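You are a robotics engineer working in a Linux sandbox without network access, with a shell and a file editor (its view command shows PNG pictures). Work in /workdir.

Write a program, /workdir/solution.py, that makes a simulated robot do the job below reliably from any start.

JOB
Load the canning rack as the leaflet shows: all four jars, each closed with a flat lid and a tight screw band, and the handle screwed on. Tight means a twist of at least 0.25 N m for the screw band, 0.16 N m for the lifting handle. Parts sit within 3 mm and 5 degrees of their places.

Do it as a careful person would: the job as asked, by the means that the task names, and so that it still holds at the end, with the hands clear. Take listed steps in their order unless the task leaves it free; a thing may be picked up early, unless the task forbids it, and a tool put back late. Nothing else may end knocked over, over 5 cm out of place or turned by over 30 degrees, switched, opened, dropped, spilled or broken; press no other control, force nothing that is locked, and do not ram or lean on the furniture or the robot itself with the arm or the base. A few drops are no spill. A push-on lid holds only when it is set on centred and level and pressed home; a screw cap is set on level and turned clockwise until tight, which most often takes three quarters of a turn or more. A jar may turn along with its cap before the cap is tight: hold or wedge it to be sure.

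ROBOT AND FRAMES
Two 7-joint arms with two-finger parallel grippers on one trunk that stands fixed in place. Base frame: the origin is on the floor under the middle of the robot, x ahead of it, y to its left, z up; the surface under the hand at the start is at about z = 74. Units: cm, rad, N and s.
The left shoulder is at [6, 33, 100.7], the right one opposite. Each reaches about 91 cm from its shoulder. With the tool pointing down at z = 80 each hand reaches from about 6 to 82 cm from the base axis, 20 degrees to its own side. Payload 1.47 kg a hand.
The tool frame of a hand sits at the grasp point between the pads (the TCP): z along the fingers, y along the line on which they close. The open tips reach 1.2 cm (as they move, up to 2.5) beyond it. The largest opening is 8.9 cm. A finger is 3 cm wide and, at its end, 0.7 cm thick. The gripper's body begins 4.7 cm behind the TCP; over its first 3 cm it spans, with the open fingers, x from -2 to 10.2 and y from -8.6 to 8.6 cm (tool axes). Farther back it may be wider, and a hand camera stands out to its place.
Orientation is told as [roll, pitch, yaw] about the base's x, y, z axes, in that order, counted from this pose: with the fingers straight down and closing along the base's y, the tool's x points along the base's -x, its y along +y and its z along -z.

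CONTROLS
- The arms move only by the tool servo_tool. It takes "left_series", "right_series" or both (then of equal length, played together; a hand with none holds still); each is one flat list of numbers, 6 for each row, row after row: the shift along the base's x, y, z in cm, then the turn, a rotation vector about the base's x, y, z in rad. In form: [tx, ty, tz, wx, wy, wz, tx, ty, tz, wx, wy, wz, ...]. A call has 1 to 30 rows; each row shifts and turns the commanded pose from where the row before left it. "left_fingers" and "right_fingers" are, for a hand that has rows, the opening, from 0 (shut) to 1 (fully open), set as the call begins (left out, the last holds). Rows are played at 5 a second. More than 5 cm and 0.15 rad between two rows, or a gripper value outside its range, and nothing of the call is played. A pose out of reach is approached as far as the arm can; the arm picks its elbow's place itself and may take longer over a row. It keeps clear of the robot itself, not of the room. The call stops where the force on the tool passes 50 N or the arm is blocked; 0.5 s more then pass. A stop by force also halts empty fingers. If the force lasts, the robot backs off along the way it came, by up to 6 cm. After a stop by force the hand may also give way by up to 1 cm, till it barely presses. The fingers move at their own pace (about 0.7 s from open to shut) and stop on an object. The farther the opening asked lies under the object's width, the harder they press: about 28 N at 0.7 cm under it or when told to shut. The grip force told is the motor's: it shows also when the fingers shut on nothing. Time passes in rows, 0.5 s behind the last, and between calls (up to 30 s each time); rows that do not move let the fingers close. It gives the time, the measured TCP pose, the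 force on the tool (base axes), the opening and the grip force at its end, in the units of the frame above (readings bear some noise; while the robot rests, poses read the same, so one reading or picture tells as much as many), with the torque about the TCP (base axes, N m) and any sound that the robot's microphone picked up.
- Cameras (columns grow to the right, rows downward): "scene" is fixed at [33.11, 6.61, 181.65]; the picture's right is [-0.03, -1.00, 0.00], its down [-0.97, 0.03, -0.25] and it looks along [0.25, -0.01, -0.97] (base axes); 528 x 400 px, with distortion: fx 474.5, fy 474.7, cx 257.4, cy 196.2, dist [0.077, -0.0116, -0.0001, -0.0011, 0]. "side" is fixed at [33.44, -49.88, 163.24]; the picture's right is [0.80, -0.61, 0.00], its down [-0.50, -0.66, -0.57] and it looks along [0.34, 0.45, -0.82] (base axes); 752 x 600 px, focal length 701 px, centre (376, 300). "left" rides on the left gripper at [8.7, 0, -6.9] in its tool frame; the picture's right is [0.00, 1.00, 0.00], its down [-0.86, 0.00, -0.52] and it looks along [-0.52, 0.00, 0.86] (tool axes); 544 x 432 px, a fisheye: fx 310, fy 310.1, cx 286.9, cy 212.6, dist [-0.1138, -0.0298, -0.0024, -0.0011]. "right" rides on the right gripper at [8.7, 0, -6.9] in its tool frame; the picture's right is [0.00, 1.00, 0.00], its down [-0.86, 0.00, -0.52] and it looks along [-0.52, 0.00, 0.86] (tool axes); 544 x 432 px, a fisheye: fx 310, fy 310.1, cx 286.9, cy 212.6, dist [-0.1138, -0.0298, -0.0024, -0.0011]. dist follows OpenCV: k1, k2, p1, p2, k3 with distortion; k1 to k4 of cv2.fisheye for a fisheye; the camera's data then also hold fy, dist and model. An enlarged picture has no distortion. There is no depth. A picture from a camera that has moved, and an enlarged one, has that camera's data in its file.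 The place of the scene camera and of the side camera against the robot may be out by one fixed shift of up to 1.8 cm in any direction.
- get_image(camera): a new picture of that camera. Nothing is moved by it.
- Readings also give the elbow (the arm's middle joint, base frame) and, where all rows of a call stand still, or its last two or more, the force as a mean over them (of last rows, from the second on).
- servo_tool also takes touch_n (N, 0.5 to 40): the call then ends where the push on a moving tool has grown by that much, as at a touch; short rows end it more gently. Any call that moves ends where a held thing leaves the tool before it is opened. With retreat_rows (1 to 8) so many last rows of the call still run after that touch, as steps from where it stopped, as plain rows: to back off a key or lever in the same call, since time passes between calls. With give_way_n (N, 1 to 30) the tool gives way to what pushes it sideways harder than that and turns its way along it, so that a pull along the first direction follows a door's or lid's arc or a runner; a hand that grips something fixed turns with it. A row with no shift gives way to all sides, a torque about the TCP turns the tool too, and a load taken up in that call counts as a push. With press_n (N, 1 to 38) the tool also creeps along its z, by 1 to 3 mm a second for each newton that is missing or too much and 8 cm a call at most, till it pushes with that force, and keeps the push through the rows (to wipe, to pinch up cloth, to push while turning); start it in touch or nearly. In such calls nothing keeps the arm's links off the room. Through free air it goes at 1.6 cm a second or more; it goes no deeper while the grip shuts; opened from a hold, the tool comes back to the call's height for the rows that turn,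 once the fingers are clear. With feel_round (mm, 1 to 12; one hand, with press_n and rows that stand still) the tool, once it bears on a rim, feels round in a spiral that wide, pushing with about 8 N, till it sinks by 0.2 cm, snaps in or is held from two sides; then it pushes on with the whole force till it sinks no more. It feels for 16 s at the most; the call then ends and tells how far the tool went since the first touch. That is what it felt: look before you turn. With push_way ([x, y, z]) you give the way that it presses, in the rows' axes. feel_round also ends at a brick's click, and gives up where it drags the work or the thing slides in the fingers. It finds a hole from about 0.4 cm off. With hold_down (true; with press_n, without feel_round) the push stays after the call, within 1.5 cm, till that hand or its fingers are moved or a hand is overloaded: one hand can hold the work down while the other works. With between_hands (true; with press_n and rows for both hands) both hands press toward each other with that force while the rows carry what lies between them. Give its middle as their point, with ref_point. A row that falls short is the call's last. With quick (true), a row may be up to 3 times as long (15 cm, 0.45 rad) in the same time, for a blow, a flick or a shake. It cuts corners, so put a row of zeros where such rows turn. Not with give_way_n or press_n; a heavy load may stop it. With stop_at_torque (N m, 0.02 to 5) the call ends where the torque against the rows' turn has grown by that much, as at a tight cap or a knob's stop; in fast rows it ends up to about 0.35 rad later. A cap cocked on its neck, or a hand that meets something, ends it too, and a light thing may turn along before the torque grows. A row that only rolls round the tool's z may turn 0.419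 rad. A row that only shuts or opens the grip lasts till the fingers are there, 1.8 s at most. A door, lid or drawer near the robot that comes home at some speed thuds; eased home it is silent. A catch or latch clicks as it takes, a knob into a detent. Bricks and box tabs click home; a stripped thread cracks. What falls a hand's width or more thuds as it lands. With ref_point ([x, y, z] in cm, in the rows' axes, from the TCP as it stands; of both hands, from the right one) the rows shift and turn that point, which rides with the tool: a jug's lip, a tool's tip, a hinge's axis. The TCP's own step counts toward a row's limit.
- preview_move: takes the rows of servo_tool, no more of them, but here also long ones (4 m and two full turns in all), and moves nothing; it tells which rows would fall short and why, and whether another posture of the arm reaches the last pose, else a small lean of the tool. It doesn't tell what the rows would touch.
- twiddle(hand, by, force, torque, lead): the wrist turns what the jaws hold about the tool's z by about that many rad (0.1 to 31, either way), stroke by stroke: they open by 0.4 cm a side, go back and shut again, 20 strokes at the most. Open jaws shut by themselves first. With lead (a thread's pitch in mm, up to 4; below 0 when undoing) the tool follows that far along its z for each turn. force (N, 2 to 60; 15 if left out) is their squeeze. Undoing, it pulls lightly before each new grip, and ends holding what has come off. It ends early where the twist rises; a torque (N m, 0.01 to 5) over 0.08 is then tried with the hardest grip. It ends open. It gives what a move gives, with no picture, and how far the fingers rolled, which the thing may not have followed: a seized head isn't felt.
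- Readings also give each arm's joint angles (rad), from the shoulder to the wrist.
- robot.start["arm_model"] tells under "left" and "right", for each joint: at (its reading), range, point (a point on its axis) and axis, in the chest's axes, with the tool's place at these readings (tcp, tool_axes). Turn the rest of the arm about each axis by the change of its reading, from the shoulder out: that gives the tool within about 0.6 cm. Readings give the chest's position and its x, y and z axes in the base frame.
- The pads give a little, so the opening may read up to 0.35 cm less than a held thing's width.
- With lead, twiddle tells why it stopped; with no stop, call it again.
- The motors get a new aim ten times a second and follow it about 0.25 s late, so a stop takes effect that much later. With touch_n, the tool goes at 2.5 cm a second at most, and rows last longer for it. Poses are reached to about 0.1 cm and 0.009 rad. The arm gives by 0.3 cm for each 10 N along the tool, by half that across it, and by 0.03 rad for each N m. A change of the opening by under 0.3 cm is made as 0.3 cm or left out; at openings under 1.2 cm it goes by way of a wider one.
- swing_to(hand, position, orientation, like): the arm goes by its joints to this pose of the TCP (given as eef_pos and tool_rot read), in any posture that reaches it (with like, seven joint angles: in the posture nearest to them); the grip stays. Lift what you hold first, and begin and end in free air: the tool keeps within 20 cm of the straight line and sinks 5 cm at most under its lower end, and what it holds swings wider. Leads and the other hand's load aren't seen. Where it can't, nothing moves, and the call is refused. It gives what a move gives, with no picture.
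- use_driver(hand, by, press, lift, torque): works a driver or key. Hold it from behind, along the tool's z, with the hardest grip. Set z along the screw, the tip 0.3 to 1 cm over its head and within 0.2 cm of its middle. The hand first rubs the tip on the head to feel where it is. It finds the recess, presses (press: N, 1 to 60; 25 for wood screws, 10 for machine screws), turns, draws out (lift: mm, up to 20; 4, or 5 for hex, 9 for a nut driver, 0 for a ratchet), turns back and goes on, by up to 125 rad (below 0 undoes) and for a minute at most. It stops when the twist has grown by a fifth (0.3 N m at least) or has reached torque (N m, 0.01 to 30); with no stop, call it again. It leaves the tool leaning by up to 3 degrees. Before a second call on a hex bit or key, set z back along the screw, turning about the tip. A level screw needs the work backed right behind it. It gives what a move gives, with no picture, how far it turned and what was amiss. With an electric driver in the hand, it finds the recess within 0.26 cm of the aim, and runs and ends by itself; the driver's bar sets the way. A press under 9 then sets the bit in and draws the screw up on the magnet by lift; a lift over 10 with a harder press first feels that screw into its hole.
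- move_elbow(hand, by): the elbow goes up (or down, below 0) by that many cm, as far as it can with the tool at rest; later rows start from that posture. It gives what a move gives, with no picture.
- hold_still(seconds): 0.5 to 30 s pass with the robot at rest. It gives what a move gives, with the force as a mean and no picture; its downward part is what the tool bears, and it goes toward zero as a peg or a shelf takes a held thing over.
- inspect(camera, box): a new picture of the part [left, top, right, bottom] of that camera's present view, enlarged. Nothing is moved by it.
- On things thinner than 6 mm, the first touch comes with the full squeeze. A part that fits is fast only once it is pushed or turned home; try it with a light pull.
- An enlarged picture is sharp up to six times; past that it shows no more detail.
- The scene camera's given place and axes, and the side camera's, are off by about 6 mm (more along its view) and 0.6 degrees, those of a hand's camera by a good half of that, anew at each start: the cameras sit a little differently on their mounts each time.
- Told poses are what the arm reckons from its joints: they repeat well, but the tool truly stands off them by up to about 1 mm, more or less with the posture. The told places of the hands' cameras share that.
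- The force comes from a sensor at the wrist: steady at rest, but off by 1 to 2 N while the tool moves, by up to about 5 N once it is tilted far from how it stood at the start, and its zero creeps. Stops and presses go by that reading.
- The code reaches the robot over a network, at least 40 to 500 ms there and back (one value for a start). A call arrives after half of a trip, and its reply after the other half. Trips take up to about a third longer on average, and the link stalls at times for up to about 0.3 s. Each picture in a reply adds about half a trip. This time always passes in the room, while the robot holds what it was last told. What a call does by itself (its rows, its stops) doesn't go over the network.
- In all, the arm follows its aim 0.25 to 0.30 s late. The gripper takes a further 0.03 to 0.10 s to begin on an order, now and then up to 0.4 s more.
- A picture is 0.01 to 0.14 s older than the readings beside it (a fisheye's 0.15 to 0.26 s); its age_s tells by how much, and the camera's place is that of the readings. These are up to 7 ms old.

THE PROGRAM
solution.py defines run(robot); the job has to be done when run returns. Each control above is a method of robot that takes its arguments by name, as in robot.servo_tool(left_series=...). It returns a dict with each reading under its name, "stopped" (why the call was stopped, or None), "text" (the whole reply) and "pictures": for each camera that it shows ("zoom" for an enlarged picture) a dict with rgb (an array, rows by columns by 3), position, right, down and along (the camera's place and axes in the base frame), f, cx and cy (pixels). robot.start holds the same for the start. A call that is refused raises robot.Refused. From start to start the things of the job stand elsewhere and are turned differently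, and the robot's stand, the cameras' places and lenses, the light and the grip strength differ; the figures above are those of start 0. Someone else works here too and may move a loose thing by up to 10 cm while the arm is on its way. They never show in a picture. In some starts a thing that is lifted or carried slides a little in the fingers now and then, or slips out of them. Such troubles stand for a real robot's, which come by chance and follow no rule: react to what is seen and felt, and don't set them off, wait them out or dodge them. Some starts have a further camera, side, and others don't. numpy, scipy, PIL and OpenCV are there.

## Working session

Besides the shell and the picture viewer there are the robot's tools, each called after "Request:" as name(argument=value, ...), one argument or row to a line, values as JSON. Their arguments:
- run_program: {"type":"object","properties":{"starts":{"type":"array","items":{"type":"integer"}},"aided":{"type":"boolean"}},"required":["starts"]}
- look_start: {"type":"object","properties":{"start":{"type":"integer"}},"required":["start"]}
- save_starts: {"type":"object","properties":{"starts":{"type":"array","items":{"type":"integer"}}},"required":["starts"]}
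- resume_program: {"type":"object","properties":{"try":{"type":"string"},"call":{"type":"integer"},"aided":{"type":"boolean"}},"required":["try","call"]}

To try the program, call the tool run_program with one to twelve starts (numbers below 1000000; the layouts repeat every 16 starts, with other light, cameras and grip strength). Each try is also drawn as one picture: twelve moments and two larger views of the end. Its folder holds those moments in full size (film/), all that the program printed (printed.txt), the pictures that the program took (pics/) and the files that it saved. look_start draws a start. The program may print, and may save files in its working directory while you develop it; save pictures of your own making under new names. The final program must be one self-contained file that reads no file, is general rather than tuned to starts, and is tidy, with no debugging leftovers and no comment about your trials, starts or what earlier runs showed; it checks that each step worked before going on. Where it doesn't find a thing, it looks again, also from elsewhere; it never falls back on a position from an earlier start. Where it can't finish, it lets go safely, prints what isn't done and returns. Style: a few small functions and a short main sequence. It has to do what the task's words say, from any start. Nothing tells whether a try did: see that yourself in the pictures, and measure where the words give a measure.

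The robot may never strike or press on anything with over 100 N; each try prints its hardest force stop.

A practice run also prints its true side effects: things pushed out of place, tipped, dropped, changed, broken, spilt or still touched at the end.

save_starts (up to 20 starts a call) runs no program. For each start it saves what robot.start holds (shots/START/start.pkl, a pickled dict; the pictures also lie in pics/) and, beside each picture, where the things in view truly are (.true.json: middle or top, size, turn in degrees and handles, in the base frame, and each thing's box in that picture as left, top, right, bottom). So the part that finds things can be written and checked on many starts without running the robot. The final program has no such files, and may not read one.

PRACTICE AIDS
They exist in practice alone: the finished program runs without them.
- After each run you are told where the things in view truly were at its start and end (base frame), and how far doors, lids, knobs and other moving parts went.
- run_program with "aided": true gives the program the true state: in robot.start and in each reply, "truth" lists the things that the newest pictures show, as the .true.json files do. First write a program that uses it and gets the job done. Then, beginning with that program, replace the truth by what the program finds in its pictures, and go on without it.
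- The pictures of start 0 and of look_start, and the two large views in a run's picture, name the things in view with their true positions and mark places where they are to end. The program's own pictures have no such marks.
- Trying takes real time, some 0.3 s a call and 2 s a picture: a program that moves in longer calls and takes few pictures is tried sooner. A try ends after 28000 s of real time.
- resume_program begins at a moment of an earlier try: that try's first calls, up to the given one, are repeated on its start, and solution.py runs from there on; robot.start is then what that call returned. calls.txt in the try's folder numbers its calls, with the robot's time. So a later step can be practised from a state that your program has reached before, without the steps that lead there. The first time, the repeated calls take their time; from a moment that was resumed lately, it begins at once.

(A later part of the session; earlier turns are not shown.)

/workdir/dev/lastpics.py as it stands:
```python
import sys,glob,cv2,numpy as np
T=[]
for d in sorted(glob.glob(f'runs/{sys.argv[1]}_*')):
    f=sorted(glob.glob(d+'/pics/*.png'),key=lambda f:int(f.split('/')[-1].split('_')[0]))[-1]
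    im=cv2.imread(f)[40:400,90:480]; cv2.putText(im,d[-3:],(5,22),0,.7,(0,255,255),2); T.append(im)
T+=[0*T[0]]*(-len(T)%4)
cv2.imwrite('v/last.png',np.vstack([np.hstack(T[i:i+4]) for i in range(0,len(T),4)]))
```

```bash
cd /workdir && cat solution.py | head -500
```

```text
"""Load the canning rack: four jars, four flat lids, four screw bands, then the lifting handle."""
from collections import namedtuple

import cv2
import numpy as np
from scipy.ndimage import gaussian_filter1d, map_coordinates, maximum_filter
from scipy.optimize import least_squares
from scipy.spatial import cKDTree
from scipy.spatial.transform import Rotation as Rot

TABLE = 74.0
PEGS = TABLE + 2.0             # the lids lie on the pegs of a wooden stand
PLATE = TABLE + 0.9            # top of the rack's plate
PITCH = 1.245                  # of the holes in that plate
JAR_TOP = PLATE + 6.6          # mouth of a jar that stands in its cup
LEAN = 0.45                    # the fingers lean outward: more reach, and the camera looks down
WEDGE = 0.28, 5.0              # tilt and sideways push that jam a jar in its cup
CAMERA = np.array([8.7, 0.0, -6.9])
MIDDLE = np.array([60.0, 0.0, TABLE])
HOME = np.diag([-1.0, 1.0, -1.0])
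UP = np.array([0.0, 0.0, 1.0])
STILL = [0.0] * 6

# bite: height of the fingertips over the part's underside; wide, shut: finger openings;
# rest: height of its underside on the rack before it is screwed; over: the same just before it is lowered;
# proud: how far above its rest the lowering may end
Part = namedtuple("Part", "name width height bite wide shut rest over proud")
JAR = Part("canning jar", 5.55, 6.6, 2.9, 7.4, 0.0, PLATE, PLATE + 2.8, 0.8)
LID = Part("flat lid", 4.45, 0.4, -0.55, 6.0, 4.0, JAR_TOP - 0.2, JAR_TOP + 1.4, 0.9)
BAND = Part("screw band", 5.3, 1.4, 0.2, 6.8, 0.0, JAR_TOP - 0.5, JAR_TOP + 1.6, 0.4)
HANDLE = Part("lifting handle", 2.95, 13.3, 10.4, 4.8, 0.0, PLATE + 0.45, PLATE + 2.6, 0.7)

# face: radii between which the top has the part's tint; rings: radii of its edges; least: score that counts;
# top, held: circles (see fit_circles) seen from above, and in the fingers; slide: how far it may slip in them
Look = namedtuple("Look", "face rings least top held slide")
LOOKS = {
    JAR: Look((0, 1.6), (1.9,), 0.6, [(1.9, 6.6, 0)], [(1.95, 6.6, 1), (2.05, 5.72, -1)], 0.3),
    LID: Look((1.0, 2.2), (1.87, 2.28), 0.58, [(1.87, 0.4, 0)], [(1.87, 0.4, 0), (2.23, 0.3, 0)], 0.0),
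    BAND: Look((2.05, 2.55), (1.92, 2.66), 0.55, [(1.92, 1.4, 0), (2.66, 1.4, 0)],
               [(1.92, 1.35, 0), (2.7, 1.3, -1), (2.7, 0, 1)], 0.3),
    HANDLE: Look((0, 1.2), (1.4,), 0.62, [(1.4, 13.3, 0)], [(1.9, 0.2, 0), (1.1, 0.4, 1)], 0.0),
}

# a part on its side: height of its axis, distances along that from its middle to its foot and to the grip, width there
Lying = namedtuple("Lying", "axis foot grip width")
LYING = {JAR: Lying(2.6, -3.0, 0.2, 5.55), HANDLE: Lying(1.8, -5.9, 1.7, 1.0)}


class Trouble(Exception):
    """A step did not work."""


# ---------------------------------------------------------------- geometry

def turn(axis, angle):
    return Rot.from_rotvec(np.asarray(axis, float) * angle).as_matrix()


def way(heading):
    return np.array([np.cos(heading), np.sin(heading), 0.0])


def bearing(v):
    return np.arctan2(v[1], v[0])


def apart(a, b):
    return np.hypot(a[0] - b[0], a[1] - b[1])


def at(p, z):
    return np.array([p[0], p[1], z], float)


def line_distance(p, a, b):
    """Distance on the table from the point p to the stretch from a to b."""
    p, stretch = (p - a)[:2], (b - a)[:2]
    return apart(p, stretch * np.clip(p @ stretch / max(stretch @ stretch, 1e-9), 0, 1))


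def attitude(heading, lean):
    """Tool axes with the camera toward the heading and the fingers leaning that way."""
    return turn(UP, heading) @ turn([0, 1, 0], -lean) @ np.diag([1.0, -1.0, -1.0])


def rows_through(poses, step):
    """Rows for servo_tool that lead from the first pose through the others and come to rest."""
    rows = []
    for (p0, R0), (p1, R1) in zip(poses, poses[1:]):
        row = np.r_[p1 - p0, Rot.from_matrix(R1 @ R0.T).as_rotvec()]
        count = int(np.ceil(max(np.linalg.norm(row[:3]) / step, np.linalg.norm(row[3:]) / 0.14, 1e-6)))
        rows += [row / count] * count
    return rows + [STILL]


def grasp_pose(part, base, heading, lean=LEAN):
    """Tool pose that puts the low corners of the fingertips beside an upright part."""
    tip = np.interp(part.width, [3, 4.5, 5.4, 7], [2.45, 2.33, 2.2, 1.85])
    ahead = 1.5 * np.cos(lean) - tip * np.sin(lean) - 0.4
    z = max(base[2] + part.bite, TABLE) + tip * np.cos(lean) + 1.5 * np.sin(lean)
    return at(base, z) + ahead * way(heading), attitude(heading, lean)


def lying_grips(part, middle, heading, outward, shift):
    """Tool poses and widths on a lying part: the grip by which it can be stood up, then ever farther-reaching ones."""
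    lying = LYING[part]
    along, across = outward + (heading - outward + np.array([np.pi / 2, 0])) % np.pi - np.pi / 2
    near = middle + (shift * way(along) if part is HANDLE else lying.grip * way(heading))
    grips = [(middle + lying.grip * way(heading), attitude(heading, -LEAN), lying.width)]
    grips += [(near, turn(way(outward - np.pi / 2), lean) @ attitude(along, 0), lying.width) for lean in (0, 0.15, 0.3)]
    for lean in 0.5, 0.8, 1.0:
        grips += [(near, attitude(along, lean), lying.width)]
        grips += [(near, attitude(across, lean), part.height)] * (part is JAR)
    for point, R, width in grips:
        tips = -2.45 * R[2, 2] + 1.5 * abs(R[2, 0]) + 2.2 * abs(R[2, 1])
        yield point + R[:, 2] * (tips - 1.45) / R[2, 2], R, width


# ---------------------------------------------------------------- seeing

class View:
    """A picture and its camera, put right by the small shift and turn of the camera's mount."""

    def __init__(self, picture, mount=STILL):
        axes = np.array([picture["right"], picture["down"], picture["along"]], float)
        self.picture = picture
        self.position = picture["position"] + np.array(mount[:3]) @ axes
        self.axes = Rot.from_rotvec(mount[3:]).as_matrix().T @ axes

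    def project(self, points):
        lens = self.picture
        x, y, z = np.moveaxis((points - self.position) @ self.axes.T, -1, 0)
        k, off = lens.get("dist", [0] * 5), np.hypot(x, y) + 1e-9
        if lens.get("model") == "fisheye":
            angle = np.arctan2(off, z)
            scale = angle * np.polyval([*k[3::-1], 1], np.minimum(angle, 1.2) ** 2) / off
            u, v = x * scale, y * scale
        else:
            u, v = x / z, y / z
            r2 = np.minimum(u * u + v * v, 2)
            scale = np.polyval([k[4], k[1], k[0], 1], r2)
            u, v = (u * scale + 2 * k[2] * u * v + k[3] * (r2 + 2 * u * u),
                    v * scale + 2 * k[3] * u * v + k[2] * (r2 + 2 * v * v))
        return np.stack([lens["f"] * u + lens["cx"], lens.get("fy", lens["f"]) * v + lens["cy"]], -1)

    def colours(self, points):
        """The colours seen at a two-dimensional array of points, scaled so that the table is a middle grey."""
        rgb = self.picture["rgb"]
        sample = rgb[::8, ::8].reshape(-1, 3)
        grey = np.median(sample[sample.min(-1) > 0.5 * np.percentile(sample, 70)], axis=0)
        seen = cv2.remap(rgb, np.float32(self.project(points)), None, cv2.INTER_CUBIC, borderValue=grey.tolist())
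        return np.float32(seen * (128 / grey))

    def light(self, points):
        return np.log(self.colours(points).mean(-1) + 10)


def level_grid(centre, half, step):
    """Points of a level square round the centre, rows along x and columns along y."""
    count = round(half / step)
    i, j = np.mgrid[-count:count + 1, -count:count + 1] * step
    return centre + np.stack([i, j, 0 * i], -1)


def peaks(score, grid, spacing, least):
    """Places of the local maxima of a score over a grid, the best first."""
    tops = (score == maximum_filter(score, spacing)) & (score > least)
    tops[[0, -1]] = tops[:, [0, -1]] = False
    i, j = np.nonzero(tops)
    places, values, step = grid[i, j], score[i, j], grid[1, 0, 0] - grid[0, 0, 0]
    for axis, (di, dj) in enumerate(np.eye(2, dtype=int)):
        before, after = score[i - di, j - dj], score[i + di, j + dj]
        places[:, axis] += step * (after - before) / (2 * (2 * values - before - after) + 1e-9)
    return places[np.argsort(-values)]


def ring_mean(image, inner, outer, step):
    """For each pixel, the mean of the image between two distances from it."""
    distance = np.linalg.norm(level_grid(np.zeros(3), outer, step), axis=-1)
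    ring = np.float32((distance >= inner) & (distance <= outer))
    return cv2.filter2D(np.float32(image), -1, ring / ring.sum(), borderType=cv2.BORDER_CONSTANT)


def roundness(colours, radius):
    """For each pixel, how well the edges at that many pixels from it run round it (-1 to 1)."""
    image = cv2.GaussianBlur(np.sqrt(colours), (0, 0), 1.0)
    slope = sum(unit * part for unit, part in zip((1, 1j), np.gradient(image, axis=(0, 1))))
    field = (slope ** 2).sum(-1) / ((abs(slope) ** 2).sum(-1) + 0.02)
    i, j = np.mgrid[-int(radius) - 2:int(radius) + 3, -int(radius) - 2:int(radius) + 3]
    ring = np.maximum(1.2 - abs(np.hypot(i, j) - radius), 0)
    kernel = ring * np.exp(2j * np.arctan2(j, i)) / ring.sum()
    return sum(cv2.filter2D(np.float32(f(field)), -1, f(kernel), borderType=cv2.BORDER_CONSTANT)
               for f in (np.real, np.imag))


def tint(colours, part):
    """Where a picture has the colour of that kind of part: jam red, gold, steel grey or black."""
    red, green, blue = np.moveaxis(colours, -1, 0)
    if part is JAR:
        return red - green > 0.38 * (red + 10)
    if part is BAND:
        return (green - blue > 0.34 * (green + 10)) & (red > green)
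    if part is LID:
        return (red - blue < 0.2 * (red + 10)) & (green > 30)
    return (colours.max(-1) < 45) & (red - blue < 10)


def spots(view, part, centre, half, least, step=0.1):
    """Undersides of the upright parts of one kind that rest at the centre's height, the clearest first."""
    grid = level_grid(centre + part.height * UP, half + 3, step)
    colours = view.colours(grid)
    share = ring_mean(tint(colours, part), *LOOKS[part].face, step)
    edges = np.mean([roundness(colours, radius / step) for radius in LOOKS[part].rings], axis=0)
    return list(peaks(edges + np.minimum(share - 0.85, 0), grid, round(4 / step), least) - part.height * UP)


def fit_circles(view, circles, base, slide=0.0):
    """Refine a part's place by its circles; returns the place and how clear the circles are there.

    A circle is a radius, a height and the half that is seen: the near one (1), the far one (-1) or both (0).
    """
    facing = bearing(view.position - base)
    rims = np.array([[*way(angle + facing), *(radius * way(angle + facing) + height * UP)]
                     for radius, height, half in circles
                     for angle in np.arange(0, 2 * np.pi, 0.1 / radius) if half * np.cos(angle) >= 0])
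    normals, offsets, place, stiff = rims[:, :3], rims[:, 3:], np.array(base, float), 0.3 / (slide + 1e-6)
    for width in (0.16, 0.12, 0.1, 0.08, 0.08, 0.08, 0.08, 0.08):
        span = np.linspace(-2.5, 2.5, 21) * width
        profiles = np.sqrt(view.colours(place + offsets[:, None] + span[:, None] * normals[:, None]))
        energy = (np.gradient(profiles, span, axis=1) ** 2).sum(-1) * np.exp(-(span / width) ** 2 / 2)
        weight = np.sqrt(energy.mean(1) / (energy.mean(1) + 10))
        misses = 1.3 * (energy @ span) / (energy.sum(1) + 1e-6)
        rays = place + offsets - view.position
        effect = np.c_[normals[:, :2], -(rays * normals).sum(1) / rays[:, 2]]
        place += np.linalg.lstsq(np.r_[effect * weight[:, None], [stiff * UP]],
                                 np.r_[misses * weight, stiff * (base[2] - place[2])], rcond=None)[0]
    return place, weight.mean()


def held_place(view, part, guess):
    """Where the underside of the part in the fingers is; it may have slid along them."""
    look, along = LOOKS[part], way(bearing(view.position - guess))
    fits = [fit_circles(view, look.held, guess + shift * along, look.slide) for shift in np.linspace(-0.75, 0.75, 7)]
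    return max(fits, key=lambda fit: fit[1] - 0.03 * apart(fit[0], guess))[0]


def lid_level(view, place):
    """The height of a loose lid: on its peg if the stand's wood shows round it, else on the table."""
    ring = np.array([[radius * way(angle) for angle in np.arange(0, 6.2, 0.1)] for radius in (2.8, 3.1, 3.4)])
    return PEGS if tint(view.colours(at(place, PEGS - 1) + ring), LID).mean() < 0.62 else TABLE


def upside_down(view, place):
    """True if the lid there shows its white lining inside a darker rim."""
    rings = np.array([[radius * way(angle) for angle in np.arange(0, 6.2, 0.1)] for radius in (1.4, 2.05)])
    lining, rim = np.median(view.light(place + 0.3 * UP + rings), axis=1)
    return lining > rim + 0.3


def clear_heading(view, place, rack, outward):
    """The heading near outward at which both fingers come down beside a flat part on the bare table."""
    headings = outward + np.linspace(-1.3, 1.3, 27)
    tips = np.array([[ahead, side * far, 0.8] for ahead in (-1, 0, 1) for side in (1, -1) for far in (2.9, 3.4, 3.9)])
    beside = at(place, TABLE) + np.array([tips @ turn(UP, heading).T for heading in headings])
    blocked = ~tint(view.colours(beside), LID) | (np.linalg.norm(beside - rack, axis=-1) < 10.4)
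    return headings[np.argmin(gaussian_filter1d(blocked.mean(1), 2) + 0.02 * abs(headings - outward))]


def lying_handles(view, centre, half):
    """Dark knobs with a straight, bright rod on them, the clearest first: each handle's middle and heading."""
    grid = level_grid(at(centre, TABLE + 1.6), half, 0.15)
    dark = np.clip((75 - view.colours(grid).max(-1)) / 30, 0, 1)
    blobs = ring_mean(dark, 0, 1.7, 0.15) - 2 * ring_mean(dark, 2.5, 3.2, 0.15)
    headings = np.arange(0, 2 * np.pi, 0.02)
    fan = np.multiply.outer(np.exp(1j * headings), np.linspace(2.6, 8.4, 20)[:, None] + 1j * np.linspace(-1.6, 1.6, 33))
    strips = np.stack([fan.real, fan.imag, 0 * fan.real], -1).reshape(len(fan), -1, 3)
    found = []
    for knob in peaks(cv2.GaussianBlur(blobs, (0, 0), 1.5), grid, 21, 0.48):
        light = view.light(knob + strips).reshape(fan.shape)
        middle, left, right = light[..., 11:22], light[..., :1], light[..., -1:]
        bright = middle.mean(-1) > 3.8
        contrast = (abs(middle - (left + right) / 2) - abs(left - right) / 2).mean(-1) * bright
        edges = abs(np.median(np.gradient(light, axis=2), axis=1))
        sharp = gaussian_filter1d(np.sqrt(edges[:, 9:16].mean(1) * edges[:, 17:24].mean(1)), 2, mode="wrap")
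        rod = np.maximum(np.percentile(contrast, 30, axis=1), 2 * sharp * bright.all(1))
        if rod.max() > 0.1:
            heading = headings[np.argmax(sharp * (np.cos(headings - headings[rod.argmax()]) > 0.98))]
            found.append((knob + 5.9 * way(heading), heading + np.pi))
    return found


def lying_jars(view, centre, half):
    """Jam-red patches, each matched with the outline of a lying jar: its middle and the heading of its mouth."""
    grid = level_grid(at(centre, TABLE + 3.2), half, 0.15)
    red, green, blue = np.moveaxis(view.colours(grid), -1, 0)
    jam = np.clip(8 * (red - green - abs(green - blue)) / (red + 10) - 0.5, 0, 1)
    jam = cv2.morphologyEx(jam, cv2.MORPH_CLOSE, np.ones((5, 5)))
    headings = np.arange(0, 2 * np.pi, 0.1)
    turned = np.multiply.outer(np.exp(-1j * headings), level_grid(np.zeros(3), 4, 0.15) @ [1, 1j, 0])
    outlines = abs(turned.imag) < np.interp(turned.real, [-2.9, -2.8, 1.6, 2.1, 2.6, 2.7], [0, 2.5, 2.5, 1.8, 1.8, 0])
    found = []
    for middle in peaks(cv2.GaussianBlur(jam, (0, 0), 11), grid, 31, 0.55):
        patch = cv2.getRectSubPix(jam, (67, 67), tuple((middle - grid[0, 0])[1::-1] / 0.15))
        scores = [cv2.matchTemplate(patch, outline, cv2.TM_CCOEFF_NORMED).max() for outline in np.float32(outlines)]
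        found.append((middle, headings[np.argmax(scores)]))
    return found


def clutter(view):
    """Points of the table at which the picture shows the edge of something."""
    grid = level_grid(MIDDLE, 62, 0.4)
    return grid[np.hypot(*np.gradient(cv2.GaussianBlur(view.light(grid), (0, 0), 1))) > 0.04][:, :2]


def rack_outline(view):
    """The middle of the rack's round plate, or None."""
    grid = level_grid(at(MIDDLE, PLATE), 50, 0.25)
    return next(iter(peaks(roundness(view.colours(grid), 10.15 / 0.25), grid, 41, 0.46)), None)


def hole_grid(view, guess, trust=0.0):
    """Match the rack's grid of holes: its middle and turn, the holes' steps in the grid and their places."""
    grid = level_grid(at(guess, PLATE), 21, 0.06)
    hole = cv2.GaussianBlur(np.float32(np.hypot(*np.mgrid[-8:9, -8:9]) > 3.7), (0, 0), 0.9)
    holes = peaks(np.pad(cv2.matchTemplate(view.light(grid), hole, cv2.TM_CCOEFF_NORMED), 8), grid, 9, 0.85)
    z = holes @ [1, 1j, 0]
    pitches = PITCH * np.outer(np.linspace(0.92, 1.08, 13), np.exp(1j * np.arange(0, np.pi / 2, 0.01)))
    turned = z / pitches.reshape(-1, 1)
    waves = np.array([np.exp(2j * np.pi * f(turned)).sum(-1) for f in (np.real, np.imag)])
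    best = np.argmax(abs(waves).sum(0))
    steps = turned[best] - np.angle(waves[:, best]) @ [1, 1j] / (2 * np.pi)
    good = abs(steps - np.round(steps)) < 0.2
    if good.sum() < 15:
        return None
    steps, z = np.round(steps[good]), z[good]
    pitch = np.vdot(steps - steps.mean(), z - z.mean()) / (len(z) * steps.var())
    # the middle is the node that has the plate's edge round it and no holes on it or beyond that edge
    nodes = np.round(np.median(steps.real) + 1j * np.median(steps.imag)) + [1, 1j] @ np.mgrid[-7:8, -7:8].reshape(2, -1)
    middles = z.mean() + pitch * (nodes - steps.mean())
    pixels = [(f(middles) - grid[0, 0, k]) / 0.12 for k, f in enumerate((np.real, np.imag))]
    score = map_coordinates(roundness(view.colours(grid[::2, ::2]), 8.15 * abs(pitch) / 0.12), pixels, order=1)
    score -= 0.05 * (abs(abs(steps - nodes[:, None]) - 4) > 3.4).sum(-1)
    score += trust * (abs(middles - complex(*guess[:2])) < 0.5)
    second, node = np.argsort(score)[-2:]
    if score[node] < score[second] + 0.08:
        return None
    return np.array([middles[node].real, middles[node].imag, PLATE]), np.angle(pitch), steps - nodes[node], holes[good]


def camera_mount(pictures, guess):
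    """Work out how a hand's camera sits on its mount from views of the rack's holes; None if they don't agree."""
    grids = [hole_grid(View(picture), guess) for picture in pictures]
    if any(grid is None or apart(grid[0], grids[0][0]) > 2.5 for grid in grids):
        return None
    middle, yaw = grids[0][:2]
    # unknowns: the rack's place and turn, the mount, and the arm's own small error in each picture
    spread = np.r_[9, 9, 1, 0.25, 0.25, 0.4, [0.004] * 3, ([0.05] * 3 + [0.0015] * 3) * len(pictures)]

    def misfit(scaled):
        errors, x = [scaled], scaled * spread
        for picture, (_, own_yaw, steps, holes), sag in zip(pictures, grids, x[9:].reshape(-1, 6)):
            z = PITCH * steps * np.exp(1j * (yaw + x[2] + np.pi / 2 * np.round((own_yaw - yaw) * 2 / np.pi)))
            model = middle + np.c_[x[0] + z.real, x[1] + z.imag, 0 * z.real]
            pixels = View(picture, x[3:9] + sag).project(model) - View(picture).project(holes)
            errors.append(np.arcsinh(pixels.ravel() / 0.3))
        return np.concatenate(errors)
    return (least_squares(misfit, 0 * spread).x * spread)[3:9]


# ---------------------------------------------------------------- one arm

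class Hand:
    def __init__(self, robot, name):
        self.robot, self.name = robot, name
        self.side = 1 if name == "left" else -1
        self.shoulder = np.add(robot.start["chest position"], robot.start["arm_model"][name]["point"][1])
        self.mount = np.zeros(6)
        self.span = 64.2                   # from the shoulder to the wrist of the stretched arm
        self.parked = False
        self.read(robot.start)

    def read(self, reply):
        def reading(key):
            return np.array(reply[f"{self.name}_{key}"])
        self.p, self.R = reading("eef_pos"), Rot.from_euler("xyz", reading("tool_rot")).as_matrix() @ HOME
        self.gap, self.gripping = float(reading("finger_gap")), reading("grip_force") > 1.5
        self.force, self.torque = reading("ft_force"), reading("wrist_torque")
        joints = reading("joint angles")
        self.roll, self.stopped = self.side * joints[6], reply["stopped"]
        self.flipped = abs(joints[0]) > 2.0 or abs(joints[4]) > 1.6    # an arm that has turned over has less reach

    def point(self, hold):
        """Base coordinates of a point given in the tool frame."""
        return self.p + self.R @ hold

    def outward(self, p):
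        return bearing(np.subtract(p[:2], self.shoulder[:2]))

    def reaches(self, p, R):
        """True if the wrist stays short of the stretched arm's length."""
        arm = p - 24.7 * R[:, 2] - self.shoulder
        along = arm @ R[:, 2]
        return np.hypot(along, np.linalg.norm(arm - along * R[:, 2]) - 7.6) < self.span

    def lean_for(self, part, *bases):
        """The least lean at which the hand can grip the part at all these places, or None."""
        for lean in (LEAN, 0.55, 0.65, 0.8):
            poses = [grasp_pose(part, base, self.outward(base), lean) for base in bases]
            if all(self.reaches(p + rise * UP, R) for p, R in poses for rise in (0, 4)):
                return lean
        return None

    def swivel(self, part, base):
        """How far to either side of outward the hand can turn with the part there in its fingers."""
        for half in 1.4, 1.2, 1.0, 0.8, 0.6:
            if all(self.reaches(*grasp_pose(part, base + UP, self.outward(base) + end)) for end in (half, -half)):
                return half
        return 0.45

    def tipping(self, part, base, tilt, wish):
        """Ways to tip a part toward the wished side: the merit, this hand, its heading and the hinge along that."""
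        for offset in np.linspace(-1, 1, 21):
            heading = self.outward(base) + offset
            p, R = grasp_pose(part, base + UP, heading)
            for hinge in way(heading), -way(heading):
                toward = np.cross(hinge, UP)
                able = all(self.reaches(p + 6 * tip * toward, turn(hinge, tip) @ turn(UP, end) @ R)
                           for tip in (0, tilt + 0.05) for end in (0.3, -0.45))
                yield 9 * able + tilt * toward @ wish - 0.03 * (abs(offset) + self.parked), self, heading, hinge

    def play(self, rows, gap=None, **how):
        """Run rows; True if nothing stopped them."""
        if gap is not None:
            how[self.name + "_fingers"] = min(float(gap) / 8.9, 1.0)
        for first in range(0, len(rows), 30):
            how[self.name + "_series"] = np.ravel(rows[first:first + 30]).astype(float).tolist()
            self.read(self.robot.servo_tool(**how))
            if self.stopped:
                break
        return not self.stopped

    def move(self, *poses, step=4.0, **how):
        """Go through the poses, and on from the nearest one if the arm falls behind; True if it arrived."""
        for _ in range(3):
            if not self.play(rows_through([(self.p, self.R), *poses], step), **how):
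                return False
            distances = [np.linalg.norm(p - self.p) for p, _ in poses]
            if distances[-1] < 0.6:
                return True
            poses = poses[np.argmin(distances):]
        if self.reaches(*poses[-1]) and not self.flipped:
            self.span -= 1
        return False

    def swing(self, p, R):
        """Go to a pose in a posture that is not wound up; if no way is found, try from nearer, at last by rows."""
        roll = (bearing(R[:, 0]) - self.outward(p) + np.pi) % (2 * np.pi) - np.pi
        like = np.array([-self.side * self.outward(p), 0.1, 0.0, 1.9, 0.0, 1.0, self.side * roll])
        for _ in range(4):
            try:
                self.read(self.robot.swing_to(hand=self.name, position=p.tolist(), like=like.tolist(),
                                              orientation=Rot.from_matrix(R @ HOME).as_euler("xyz").tolist()))
                return
            except self.robot.Refused:
                self.move((self.p + (p - self.p) / 4, self.R))
        self.move((p, R))

    def lower(self, depth):
        """Go down gently, till a touch."""
        self.play([[0, 0, -0.2, 0, 0, 0]] * int(np.ceil(max(depth, 0.2) / 0.2)), touch_n=3)

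    def press(self, rows, force, **how):
        return self.play(rows, press_n=force, push_way=[0, 0, -1], **how)

    def close_on(self, above, p, R, shut, short=0.0):
        """Come down to a pose, or to a touch at most that far short of it, and shut the fingers; True if it did."""
        self.move((at(p, above), R))
        down = self.move((p, R), step=0.5, touch_n=8) or self.p[2] < p[2] + short and self.play([[0, 0, 0.1, 0, 0, 0]])
        return down and apart(self.p, p) < 1 and self.play([STILL], gap=shut)

    def holds(self, width, slack=0.4):
        return self.gripping and width - 0.4 < self.gap < width + slack

    def let_go(self, width):
        self.play([STILL] * 3 + [[0, 0, 1.5, 0, 0, 0]] * 2, gap=max(width + 1.3, self.gap + 0.8 * self.gripping))

    def look(self):
        return View(self.robot.get_image(camera=self.name)["pictures"][self.name], self.mount)


# ---------------------------------------------------------------- the job

class Job:
    def __init__(self, robot):
        self.robot = robot
        self.hands = Hand(robot, "left"), Hand(robot, "right")
        self.floor = TABLE + 13.5          # height at which an empty hand clears everything
        self.rack, self.yaw, self.clutter = None, 0.0, None
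        self.misses = 0                    # failed grips in a row
        self.loose = {part: [] for part in LOOKS}
```

```bash
cd /workdir && sed -n 500,970p solution.py
```

```text
        self.loose = {part: [] for part in LOOKS}
        self.fitted = {part: [] for part in LOOKS}

    # ---- getting about

    def nearest_hand(self, p):
        return min(self.hands, key=lambda hand: apart(hand.shoulder, p))

    def place_of(self, part, cup):
        offset = 0 if part is HANDLE else 6.63 * way(self.yaw + np.pi / 4 + cup * np.pi / 2)
        return at(self.rack + offset, part.rest)

    def jars(self):
        return self.loose[JAR] + [self.place_of(JAR, cup) for cup in self.fitted[JAR]]

    def in_the_open(self, p):
        within = p[0] > 24 and abs(p[1]) < 60 and apart(p, self.nearest_hand(p).shoulder) < 93
        return within and apart(p, self.rack) > 11.5

    def park(self, hand):
        if hand.parked:
            return
        if hand.p[2] < TABLE + 22:
            back = hand.p - 6 * way(hand.outward(hand.p)) * (apart(hand.p, hand.shoulder) > 50)
            hand.move((at(hand.p, max(hand.p[2], self.floor)), hand.R), (at(back, TABLE + 25), hand.R))
        hand.swing(np.array([42.0, 48.0 * hand.side, TABLE + 32]), attitude(0.3 * hand.side, LEAN))
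        hand.parked = True

    def make_room(self, hand):
        self.park(self.hands[hand is self.hands[0]])
        hand.parked = False

    def travel(self, hand, p, R, gap):
        """Take the empty hand to a pose, over everything on the table."""
        if hand.flipped:
            self.park(hand)
        self.make_room(hand)
        hand.move((at(hand.p, max(hand.p[2], self.floor)), hand.R), (p, R), gap=gap)
        if hand.stopped:
            raise Trouble(f"the {hand.name} hand's way was blocked")

    def look_down(self, hand, point, gap, heading=None, lean=LEAN, rise=0.0):
        """A view from straight above the point."""
        R = attitude(hand.outward(point) if heading is None else heading, lean)
        self.travel(hand, at(point - R @ CAMERA, self.floor + rise), R, gap)
        return hand.look()

    # ---- finding things

    def outlooks(self):
        """Ever new views of the table: from the fixed cameras, then from the hands, and all that once more."""
        for _ in range(2):
            for camera in [name for name in ("scene", "side") if name in self.robot.start["pictures"]]:
                for hand in self.hands:
                    self.park(hand)
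                view = View(self.robot.get_image(camera=camera)["pictures"][camera])
                rack = rack_outline(view)
                if rack is not None and self.rack is not None and apart(rack, self.rack) < 4:
                    view.position += self.rack - rack
                if camera == "scene":
                    self.clutter = cKDTree(clutter(view))
                yield view
            for point in [62, -20], [62, 20], [56, 44], [56, -44], [42, -10]:
                yield self.look_down(self.nearest_hand(point), at(point, TABLE), 8.9, 0.0, 0.55, 17)

    def calibrate(self, hand):
        """Learn how the hand's camera sits from three views of the rack; True if that worked."""
        out = hand.outward(self.rack)
        point = self.rack - max(apart(self.rack, hand.shoulder) - 68, 3) * way(out)
        pictures = [self.look_down(hand, point + 4 * offset * way(out + np.pi / 2), 8.9, out + offset, rise=1).picture
                    for offset in (-0.9, 0.0, 0.9)]
        mount = camera_mount(pictures, self.rack)
        if mount is not None:
            hand.mount = mount
        return mount is not None and self.find_rack(View(pictures[1], mount))

    def survey(self):
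        """Find the rack, set up both hands' cameras on it and find the loose parts."""
        for view in self.outlooks():
            self.rack = rack_outline(view)
            if self.rack is not None and all(self.calibrate(hand) for hand in self.hands):
                break
        else:
            raise Trouble("the rack was not found")
        for part in JAR, LID, BAND:
            self.loose[part] = self.search(part, self.outlooks())

    def upright(self, view, part, centre, half):
        """Rough places of the parts of one kind that the view shows standing in the open."""
        places = spots(view, part, at(centre, PEGS if part is LID else TABLE), half, LOOKS[part].least, 0.15)
        return [p for p in places if self.in_the_open(p)]

    def fallen(self, view, part, centre, half):
        """Middle and heading of the handles that lie, or of the jars that stand neither in the open nor in a cup."""
        if part is JAR:
            known = self.upright(view, JAR, centre, half) + self.jars()
            return [jar for jar in lying_jars(view, centre, half) if all(apart(jar[0], p) > 3.5 for p in known)]
        return [rod for rod in lying_handles(view, centre, half) if self.in_the_open(rod[0])] if part is HANDLE else []

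    def search(self, part, views):
        """Rough places of further loose parts of one kind, from the first of the views that shows any."""
        for view in views:
            places = [p for p, _ in self.fallen(view, part, MIDDLE, 62)] + self.upright(view, part, MIDDLE, 60)
            places = [p for p in places if all(apart(p, known) > 3 for known in self.loose[part])]
            if places:
                return places[:4]
        raise Trouble(f"no {part.name} was found")

    def find_rack(self, view, trust=0.0):
        grid = hole_grid(view, self.rack, trust)
        if grid is not None:
            self.rack = grid[0]
            self.yaw += (grid[1] - self.yaw + np.pi / 4) % (np.pi / 2) - np.pi / 4
        return grid is not None

    def find(self, view, part, guess):
        """The exact place of a part that is on the rack at the guess, or on the table near it; or None."""
        if self.in_the_open(guess):
            others, places = [p for p in self.loose[part] if apart(p, guess) > 0], []
            for level in (PEGS, TABLE) if part is LID else (TABLE,):
                places = places or [p for p in spots(view, part, at(guess, level), 12, LOOKS[part].least)
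                                    if self.in_the_open(p) and all(apart(p, other) > 2.5 for other in others)]
            places = [at(p, lid_level(view, p)) if part is LID else p for p in places]
        else:
            places = [p for p in spots(view, part, guess, 3, 0.42) if apart(p, guess) < 2.5]
        if not places:
            return None
        return fit_circles(view, LOOKS[part].top, min(places, key=lambda p: apart(p, guess)))[0]

    def find_on_rack(self, hand, part, cup, heading=None, lean=LEAN):
        """Look at a part's place on the rack, from higher up if need be; returns where the part is, or None."""
        for rise in 0, 5:
            view = self.look_down(hand, self.place_of(part, cup), part.wide, heading, lean, rise)
            if self.find_rack(view) or rise:
                seen = self.find(view, part, self.place_of(part, cup))
                if seen is not None:
                    return seen
        return None

    def free_spot(self, start, giver, taker, reach=74, berth=20):
        """A clear place on the table, within the reach of both hands and by the berth away from the rack's middle."""
        grid = np.mgrid[36:77:2.0, -44:45:2.0].reshape(2, -1).T

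        def distance(p):
            return np.linalg.norm(grid - p[:2], axis=1)
        crowding = [7 - self.clutter.query(grid)[0], berth - distance(self.rack)]
        crowding += [10 - distance(p) for things in self.loose.values() for p in things]
        strain = [np.max(crowding, axis=0), distance(taker.shoulder) - reach,
                  distance(giver.shoulder) - reach, 52 - distance(giver.shoulder)]
        return at(grid[np.argmin(distance(start) + 30 * np.maximum(strain, 0).sum(axis=0))], TABLE)

    # ---- picking and placing upright parts

    def heading_for(self, hand, part, base, lean):
        """The heading near outward that keeps the fingers off the neighbours."""
        others = [(p, kind.width / 2) for kind, things in self.loose.items() for p in things
                  if p is not base and p[2] + kind.height > base[2] + part.bite]

        def merit(offset):
            p, R = grasp_pose(part, base, hand.outward(base) + offset, lean)
            fingers = [p + side * R[:, 1] * (part.wide / 2 + 0.6) for side in (1, -1)]
            room = min([apart(finger, q) - radius for finger in fingers for q, radius in others] + [3.0])
            return room - 0.3 * abs(offset) - 9 * (not hand.reaches(p + 2 * UP, R))
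        return hand.outward(base) + max(np.arange(-0.75, 0.8, 0.25), key=merit)

    def grip(self, hand, part, base, heading, lean=LEAN, short=0.0):
        """Close on an upright part that was just looked at; True if it is held."""
        p, R = grasp_pose(part, base, heading, lean)
        if hand.close_on(base[2] + part.height + 3.6, p, R, part.shut, short) and hand.holds(part.width):
            return True
        hand.let_go(part.width)
        return False

    def pick(self, hand, part, base, lean):
        """Take a loose part, or correct its place in the list; returns its underside in the tool frame, or None."""
        heading = self.heading_for(hand, part, base, lean)
        view = self.look_down(hand, base, part.wide, heading, lean)
        seen = self.find(view, part, base)
        self.loose[part] = [p for p in self.loose[part] if p is not base]
        if seen is None:
            return None
        if apart(seen, base) < 2.5:
            if part is LID and upside_down(view, seen):
                raise Trouble("a flat lid lies upside down")
            fallen = part is LID and self.in_the_open(seen) and (seen[2] < PEGS - 1 or self.misses % 2 == 1)
            if fallen:
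                seen, heading = at(seen, TABLE), clear_heading(view, seen, self.rack, hand.outward(seen))
            if self.grip(hand, part, seen, heading, lean, short=1.1 * fallen):
                self.misses = 0
                return hand.R.T @ (seen - hand.p) * [1, 0, 1]
            self.misses += 1
        self.loose[part].append(seen)
        return None

    def carry(self, hand, part, hold, goal, R):
        """Bring the held part's underside to the goal, as low as the jars on the way allow."""
        start = hand.point(hold)
        on_rack = apart(start, self.rack) < 8
        clear = len(self.jars()) + (part is JAR) == 4 and all(line_distance(p, start, goal) > 7.5 for p in self.jars())
        z = max(TABLE + 3.7 if clear else JAR_TOP + 1.6, goal[2], start[2] + 1 + 3 * on_rack)
        lift = hand.p + (z - start[2]) * UP
        arrived = hand.move((lift, hand.R), (at(goal, z) - R @ hold, R), (goal - R @ hold, R), step=3.0)
        return arrived and hand.holds(part.width)

    def set_down(self, hand, part, hold, lean, taker):
        """Put the held part on a free place from which the taker can fetch it."""
        spot = self.free_spot(hand.p, hand, taker, reach=60 if hand.flipped else 74)
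        self.carry(hand, part, hold, spot + 1.5 * UP, attitude(hand.outward(spot), lean))
        if hand.holds(part.width):
            hand.lower(hand.point(hold)[2] - TABLE + 0.7)
        self.loose[part].append(at(hand.point(hold), TABLE))
        hand.let_go(part.width)

    def seat(self, hand, part, cup, hold, lean):
        """Line the held part up with its place by sight and lower it; True if it went home."""
        heading, under = hand.outward(self.place_of(part, cup)), {LID: JAR, BAND: LID}.get(part)
        R, aside = attitude(heading, lean), -5.8 * way(heading) * bool(under)
        for _ in range(4):
            expected = self.place_of(part, cup)
            if not self.carry(hand, part, hold, at(expected, part.over) + aside, R):
                break
            view = hand.look()
            self.find_rack(view, 0.2)
            goal = self.find(view, under, self.place_of(under, cup)) if under else self.place_of(part, cup)
            if goal is None or apart(goal, expected) > (0.5 if part is BAND else 2):
                continue
            hold[:] = hand.R.T @ (held_place(view, part, hand.point(hold)) - hand.p)
            if not hand.move((at(goal, part.over) - R @ hold, R), step=2.0):
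                break
            hand.lower(part.over - part.rest + 0.5)
            if hand.point(hold)[2] > part.rest + part.proud / 2 and part is not LID:
                hand.press([STILL] * 5, 6, feel_round=3)
            if hand.point(hold)[2] < part.rest + part.proud:
                return True
        return False

    def centre_lid(self, cup):
        """Pinch a lid that lies askew on its jar, from two sides in turn, till it is on the middle."""
        hand = self.nearest_hand(self.place_of(LID, cup))
        for side in (1, -1) * 3:
            base = self.place_of(LID, cup)
            heading = hand.outward(base) + side * min(hand.swivel(LID, base), 0.8)
            self.travel(hand, at(base, self.floor), attitude(heading, LEAN), 8.0)
            if self.grip(hand, LID, base, heading):
                hand.let_go(LID.width)
            seen = self.find_on_rack(hand, LID, cup)
            if seen is None or apart(seen, self.place_of(LID, cup)) < 0.3:
                return seen
        raise Trouble("a flat lid lies askew on its jar")

    def sits(self, hand, part, cup, lean):
        """Look whether a part sits in its place; a lid is centred if need be, a cocked part counts as loose."""
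        seen = self.find_on_rack(hand, part, cup, lean=lean)
        if part is LID and seen is not None and apart(seen, self.place_of(part, cup)) > 0.3:
            seen = self.centre_lid(cup)
        if seen is not None and apart(seen, self.place_of(part, cup)) < 0.5:
            return True
        if seen is not None and part is not JAR:
            self.loose[part].append(seen)
        return False

    def place(self, hand, part, cup, hold, lean):
        """Put the held part on the rack, or else back on the table; True if it sits as it should."""
        if self.seat(hand, part, cup, hold, lean) or not hand.holds(part.width):
            hand.let_go(part.width)
            return self.sits(hand, part, cup, lean)
        self.set_down(hand, part, hold, lean, hand)
        if part is not BAND:
            self.find_rack(self.look_down(hand, self.place_of(part, cup), part.wide, lean=lean))
        elif not self.sits(hand, LID, cup, lean):
            self.fitted[LID].remove(cup)
            self.install(LID, cup)
        return False

    def install(self, part, cup):
        """Fetch one part, by way of the other hand if need be, and put it in its place."""
        views = self.outlooks()
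        for _ in range(14):
            if len(self.jars()) < 4 or not self.loose[part]:
                self.loose[part] += [self.stand(part, views)] if part in LYING else self.search(part, views)
            goal = self.place_of(part, cup)
            base = min(self.loose[part], key=lambda p: apart(p, goal))
            able = [hand for hand in self.hands if hand.lean_for(part, base, goal)]
            hand = min(able, key=lambda h: max(apart(h.shoulder, base), apart(h.shoulder, goal)),
                       default=self.nearest_hand(base))
            lean = hand.lean_for(part, base, goal if able else base) or 0.95
            hold = self.pick(hand, part, base, lean)
            if hold is not None and not (able and self.in_the_open(base)):
                self.set_down(hand, part, hold, lean, self.nearest_hand(goal))
            elif hold is not None and self.place(hand, part, cup, hold, lean):
                self.fitted[part].append(cup)
                return
        raise Trouble(f"a {part.name} could not be put in its place")

    # ---- the lying handle, and jars that have fallen

    def stand(self, part, views):
        """Find a further part and work on it till it stands in the open; returns where it stands."""
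        places = []
        for _ in range(14):
            places = places or self.search(part, views)
            place = at(places.pop(0), TABLE)
            view = self.look_down(self.nearest_hand(place), place, 8.9, rise=4)
            standing = self.find(view, part, place) if self.in_the_open(place) else None
            if standing is not None and apart(standing, place) < 1:
                return standing
            fallen = self.fallen(view, part, place, 18)
            if fallen:
                places = [self.lift(part, *fallen[0])]
            elif standing is not None:
                places.insert(0, standing)
        raise Trouble(f"a {part.name} could not be stood up")

    def lift(self, part, middle, heading):
        """Stand a lying part up, or first lay it in a better place; returns its new place."""
        hand, lying, from_rack = self.nearest_hand(middle), LYING[part], apart(middle, self.rack)
        middle = at(middle, TABLE + lying.axis + 2.1 * (from_rack < 11))
        grips = list(lying_grips(part, middle, heading, hand.outward(middle), (-1.5, 2.5, -2.5, 0.5)[self.misses % 4]))
        able = [hand.reaches(p, R) and hand.reaches(p + 10 * UP, R) for p, R, _ in grips]
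        able[0] &= apart(middle + 10 * way(heading), self.rack) > 16 and from_rack > 16 and not self.misses
        if not any(able):
            raise Trouble(f"a {part.name} lies out of reach")
        p, R, width = grips[able.index(True)]
        self.make_room(hand)
        hand.swing(at(p - 3 * way(hand.outward(p)), TABLE + 22), R)
        hand.move((at(p, TABLE + 16), R), gap=width + 2.2)
        held = hand.close_on(p[2] + 6, p, R, 0.0, short=1.1) and hand.holds(width, slack=1.4)
        self.misses = 0 if held else self.misses + 1
        if held:
            if not (able[0] and hand.holds(width) and hand.p[2] < p[2] + 0.4):
                self.lay_across(hand, part, heading)
            elif (spot := self.stand_up(hand, part, middle + lying.foot * way(heading))) is not None:
                return spot
        place = hand.p
        hand.let_go(width + 0.7)
        self.park(hand)
        return place

    def lay_across(self, hand, part, heading):
        """Lay the held part on a free place nearby, across the line to the shoulder."""
        p, R, spot = hand.p, hand.R, self.free_spot(hand.p, hand, hand, reach=57, berth=28)
        z = p[2] + (9 if part is JAR or line_distance(self.rack, p, spot) < 18 else 4)
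        across = turn(UP, (hand.outward(spot) - heading) % np.pi - np.pi / 2) @ R
        if hand.move((at(p, z), R), (at(spot, z), across), (at(spot, p[2] + 1), across), step=3.0):
            hand.lower(5.0)

    def stand_up(self, hand, part, foot):
        """Turn the held part upright and leave it on a free place; returns that place, or None if it was lost."""
        spot = self.free_spot(hand.p, hand, self.nearest_hand(self.rack))
        hold, out = hand.R.T @ (foot + 0.1 * UP - hand.p), hand.outward(spot)
        ahead, upright = hand.outward(hand.p), attitude(out, np.pi / 2 - LEAN + 0.03)
        near = at(hand.shoulder + 50 * way(ahead), TABLE + 15)
        hand.move((hand.p + 9 * UP, hand.R), (near, hand.R), (near, attitude(ahead + hand.roll / 2, -LEAN)),
                  (near, attitude(ahead, -LEAN)), *[(spot + z * UP - upright @ hold, upright) for z in (10, 2.5)],
                  step=3.0)
        if not hand.holds(LYING[part].width):
            return None
        hand.lower(4.0)
        hand.play([STILL], gap=part.width + 2.6)
        back = hand.p - 7 * way(out) + 2 * UP
        hand.move((back, upright), (at(back, TABLE + 20), attitude(out, LEAN)), step=2.0)
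        return spot

    # ---- screwing

    def regrip(self, hand, part, cup, heading):
        """Grip a part on its thread; returns where it is, or None if the grip failed."""
        seen = self.find_on_rack(hand, part, cup, heading)
        return seen if seen is not None and self.grip(hand, part, at(seen, part.rest - 0.55), heading) else None

    def run_down(self, part, cup, turns, limit):
        """Screw a part on in strokes as long as the reach allows, by that many turns or till it resists."""
        hand, misses = self.nearest_hand(self.place_of(part, cup)), 0
        while turns > 0:
            base = self.place_of(part, cup)
            half = hand.swivel(part, base) * 0.8 ** misses
            if self.regrip(hand, part, cup, hand.outward(base) + half) is None:
                misses += 1
                if misses > 4:
                    raise Trouble(f"the {part.name} could not be gripped on its thread")
                continue
            count, start = int(np.ceil(2 * half / 0.14)), hand.roll
            free = hand.press([STILL] * 2 + [[0, 0, 0, 0, 0, -2 * half / count]] * count, 9,
                              give_way_n=2, stop_at_torque=limit)
            # the zero of the torque wanders over a long stroke, so only an early stop counts
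            turns = turns - abs(hand.roll - start) / (2 * np.pi) if free or abs(hand.roll - start) > 0.8 else 0
            hand.let_go(part.width)

    def twist(self, part, cup, aim, skew):
        """Twist a part home in small steps, up to the aim; returns the highest twist felt.

        A jar would spin in its cup, so it is tipped and pushed sideways, which wedges it, and set straight afterwards.
        That push points off the rack's middle by the skew, against the twist, so the rack does not creep round.
        """
        base, (tilt, push) = self.place_of(part, cup), WEDGE if part is BAND else (0.0, 0.0)
        wish = way(bearing(base - self.rack) + skew)
        options = [option for hand in self.hands for option in hand.tipping(part, base, tilt, wish)]
        _, hand, heading, hinge = max(options, key=lambda option: option[0])
        toward, axis = np.cross(hinge, UP), turn(hinge, tilt) @ UP
        # the sensor's zero depends on the tool's attitude
        self.travel(hand, at(base, self.floor + 2), turn(hinge, tilt) @ attitude(heading, LEAN), part.wide)
        hand.play([STILL] * 3)
        force, torque, twists = hand.force, hand.torque, [0.0]
        if (seen := self.regrip(hand, part, cup, heading + 0.25)) is None:
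            return 0.0
        pivot = at(seen, PLATE + 1.0) + 2.65 * toward
        hand.press([STILL] * 3 + [np.r_[0, 0, 0, hinge * tilt / 7]] * 7, 9, ref_point=(pivot - hand.p).tolist())
        while len(twists) <= 10 and max(twists) < aim and not hand.stopped:
            shift = np.clip(0.02 * (push + (hand.force - force) @ toward), -0.05, 0.08)
            hand.press([np.r_[shift * toward, -0.035 * axis]] * 2 + [STILL] * 2, 9)
            twists.append((hand.torque - torque) @ axis)
        hand.press([np.r_[0, 0, 0, -hinge * tilt / 6]] * 6 + [STILL] * 2, 5, ref_point=(pivot - hand.p).tolist())
        hand.let_go(part.width)
        return max(twists)

    def tighten(self, part, cup, turns, tight):
        """Screw a part on till it bears more than the twist that counts as tight, and see that it sits straight."""
        felt = 0.0
        for margin, skew in zip(np.linspace(0.07, 0.02, 12), (0.9, 0.5, 1.2) * 4):
            if felt < 0.7 * tight:
                self.run_down(part, cup, turns, tight)
            felt = self.twist(part, cup, tight + 0.11, skew)
            if felt > tight + margin:
                seen = self.find_on_rack(min(self.hands, key=lambda hand: hand.parked), part, cup)
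                if seen is not None and apart(seen, self.place_of(part, cup)) < 0.5:
                    return
        raise Trouble(f"the {part.name} did not end tight and straight")

    def withdraw(self, hand):
        """Set down whatever the hand still holds and take it away."""
        if hand.gripping:
            hand.lower(hand.p[2] - TABLE - 3)
            hand.let_go(hand.gap)
        self.park(hand)


def load_rack(job):
    job.survey()
    jars = np.mean(job.loose[JAR], axis=0)
    cups = sorted(range(4), key=lambda cup: -apart(job.place_of(JAR, cup), jars))
    for part in JAR, LID:
        for cup in cups:
            job.install(part, cup)
    for cup in cups:
        job.install(BAND, cup)
        job.tighten(BAND, cup, turns=1.35, tight=0.25)
    job.floor = TABLE + 19
    job.install(HANDLE, 0)
    job.tighten(HANDLE, 0, turns=6, tight=0.16)


def run(robot):
    job = Job(robot)
    try:
        load_rack(job)
    except (Trouble, robot.Refused) as trouble:
        counts = {part.name: (1 if part is HANDLE else 4) - len(cups) for part, cups in job.fitted.items()}
        missing = ", ".join(f"{count} x {name}" for name, count in counts.items() if count)
        print(f"Not done: {trouble}. Not yet on the rack: {missing or 'nothing'}.")
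    for hand in job.hands:
        try:
            job.withdraw(hand)
        except robot.Refused as refusal:
            print(f"The {hand.name} hand could not be parked: {refusal}")
```

```bash
cd /workdir && python3 dev/lastpics.py 073; ls runs/073_start40123 | head; cat runs/073_start40123/printed.txt; sed -n 1,40p runs/073_start40123/calls.txt; for d in runs/072_* runs/073_*; do echo "$d: $(cat $d/printed.txt | tr '\n' '|' | cut -c1-200)"; done
```

```text
calls.txt
film
film.png
pics
printed.txt
solution.py
1 3.5 s swing_to
2 7.4 s swing_to
3 7.6 s get_image
4 12.0 s servo_tool
5 12.2 s get_image
6 14.9 s servo_tool
7 15.1 s get_image
8 17.8 s servo_tool
9 18.0 s get_image
10 20.7 s servo_tool
11 23.8 s swing_to
12 27.5 s servo_tool
13 27.7 s get_image
14 30.3 s servo_tool
15 30.6 s get_image
16 33.3 s servo_tool
17 33.4 s get_image
18 36.1 s servo_tool
19 39.0 s swing_to
20 39.3 s get_image
21 40.3 s get_image
22 40.9 s get_image
23 46.3 s servo_tool
24 46.5 s get_image
25 47.9 s servo_tool
26 51.6 s servo_tool
27 53.2 s servo_tool
28 55.5 s servo_tool
29 57.0 s servo_tool
30 57.3 s get_image
31 59.4 s servo_tool
32 61.5 s swing_to
33 61.7 s get_image
34 66.2 s servo_tool
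35 66.4 s get_image
36 68.3 s servo_tool
37 70.3 s swing_to
38 75.3 s servo_tool
39 75.5 s get_image
40 77.0 s servo_tool
runs/072_start328: 
runs/072_start329: 
runs/072_start330: 
runs/072_start331: 
runs/072_start332: 
runs/072_start333: 
runs/072_start334: 
runs/072_start335: 
runs/072_start336: 
runs/072_start337: 
runs/072_start338: 
runs/072_start339: 
runs/073_start187654: 
runs/073_start263011: 
runs/073_start399998: 
runs/073_start40123: 
runs/073_start451207: 
runs/073_start512345: 
runs/073_start588882: 
runs/073_start640016: 
runs/073_start703701: 
runs/073_start815151: 
runs/073_start876543: 
runs/073_start990010: 
```

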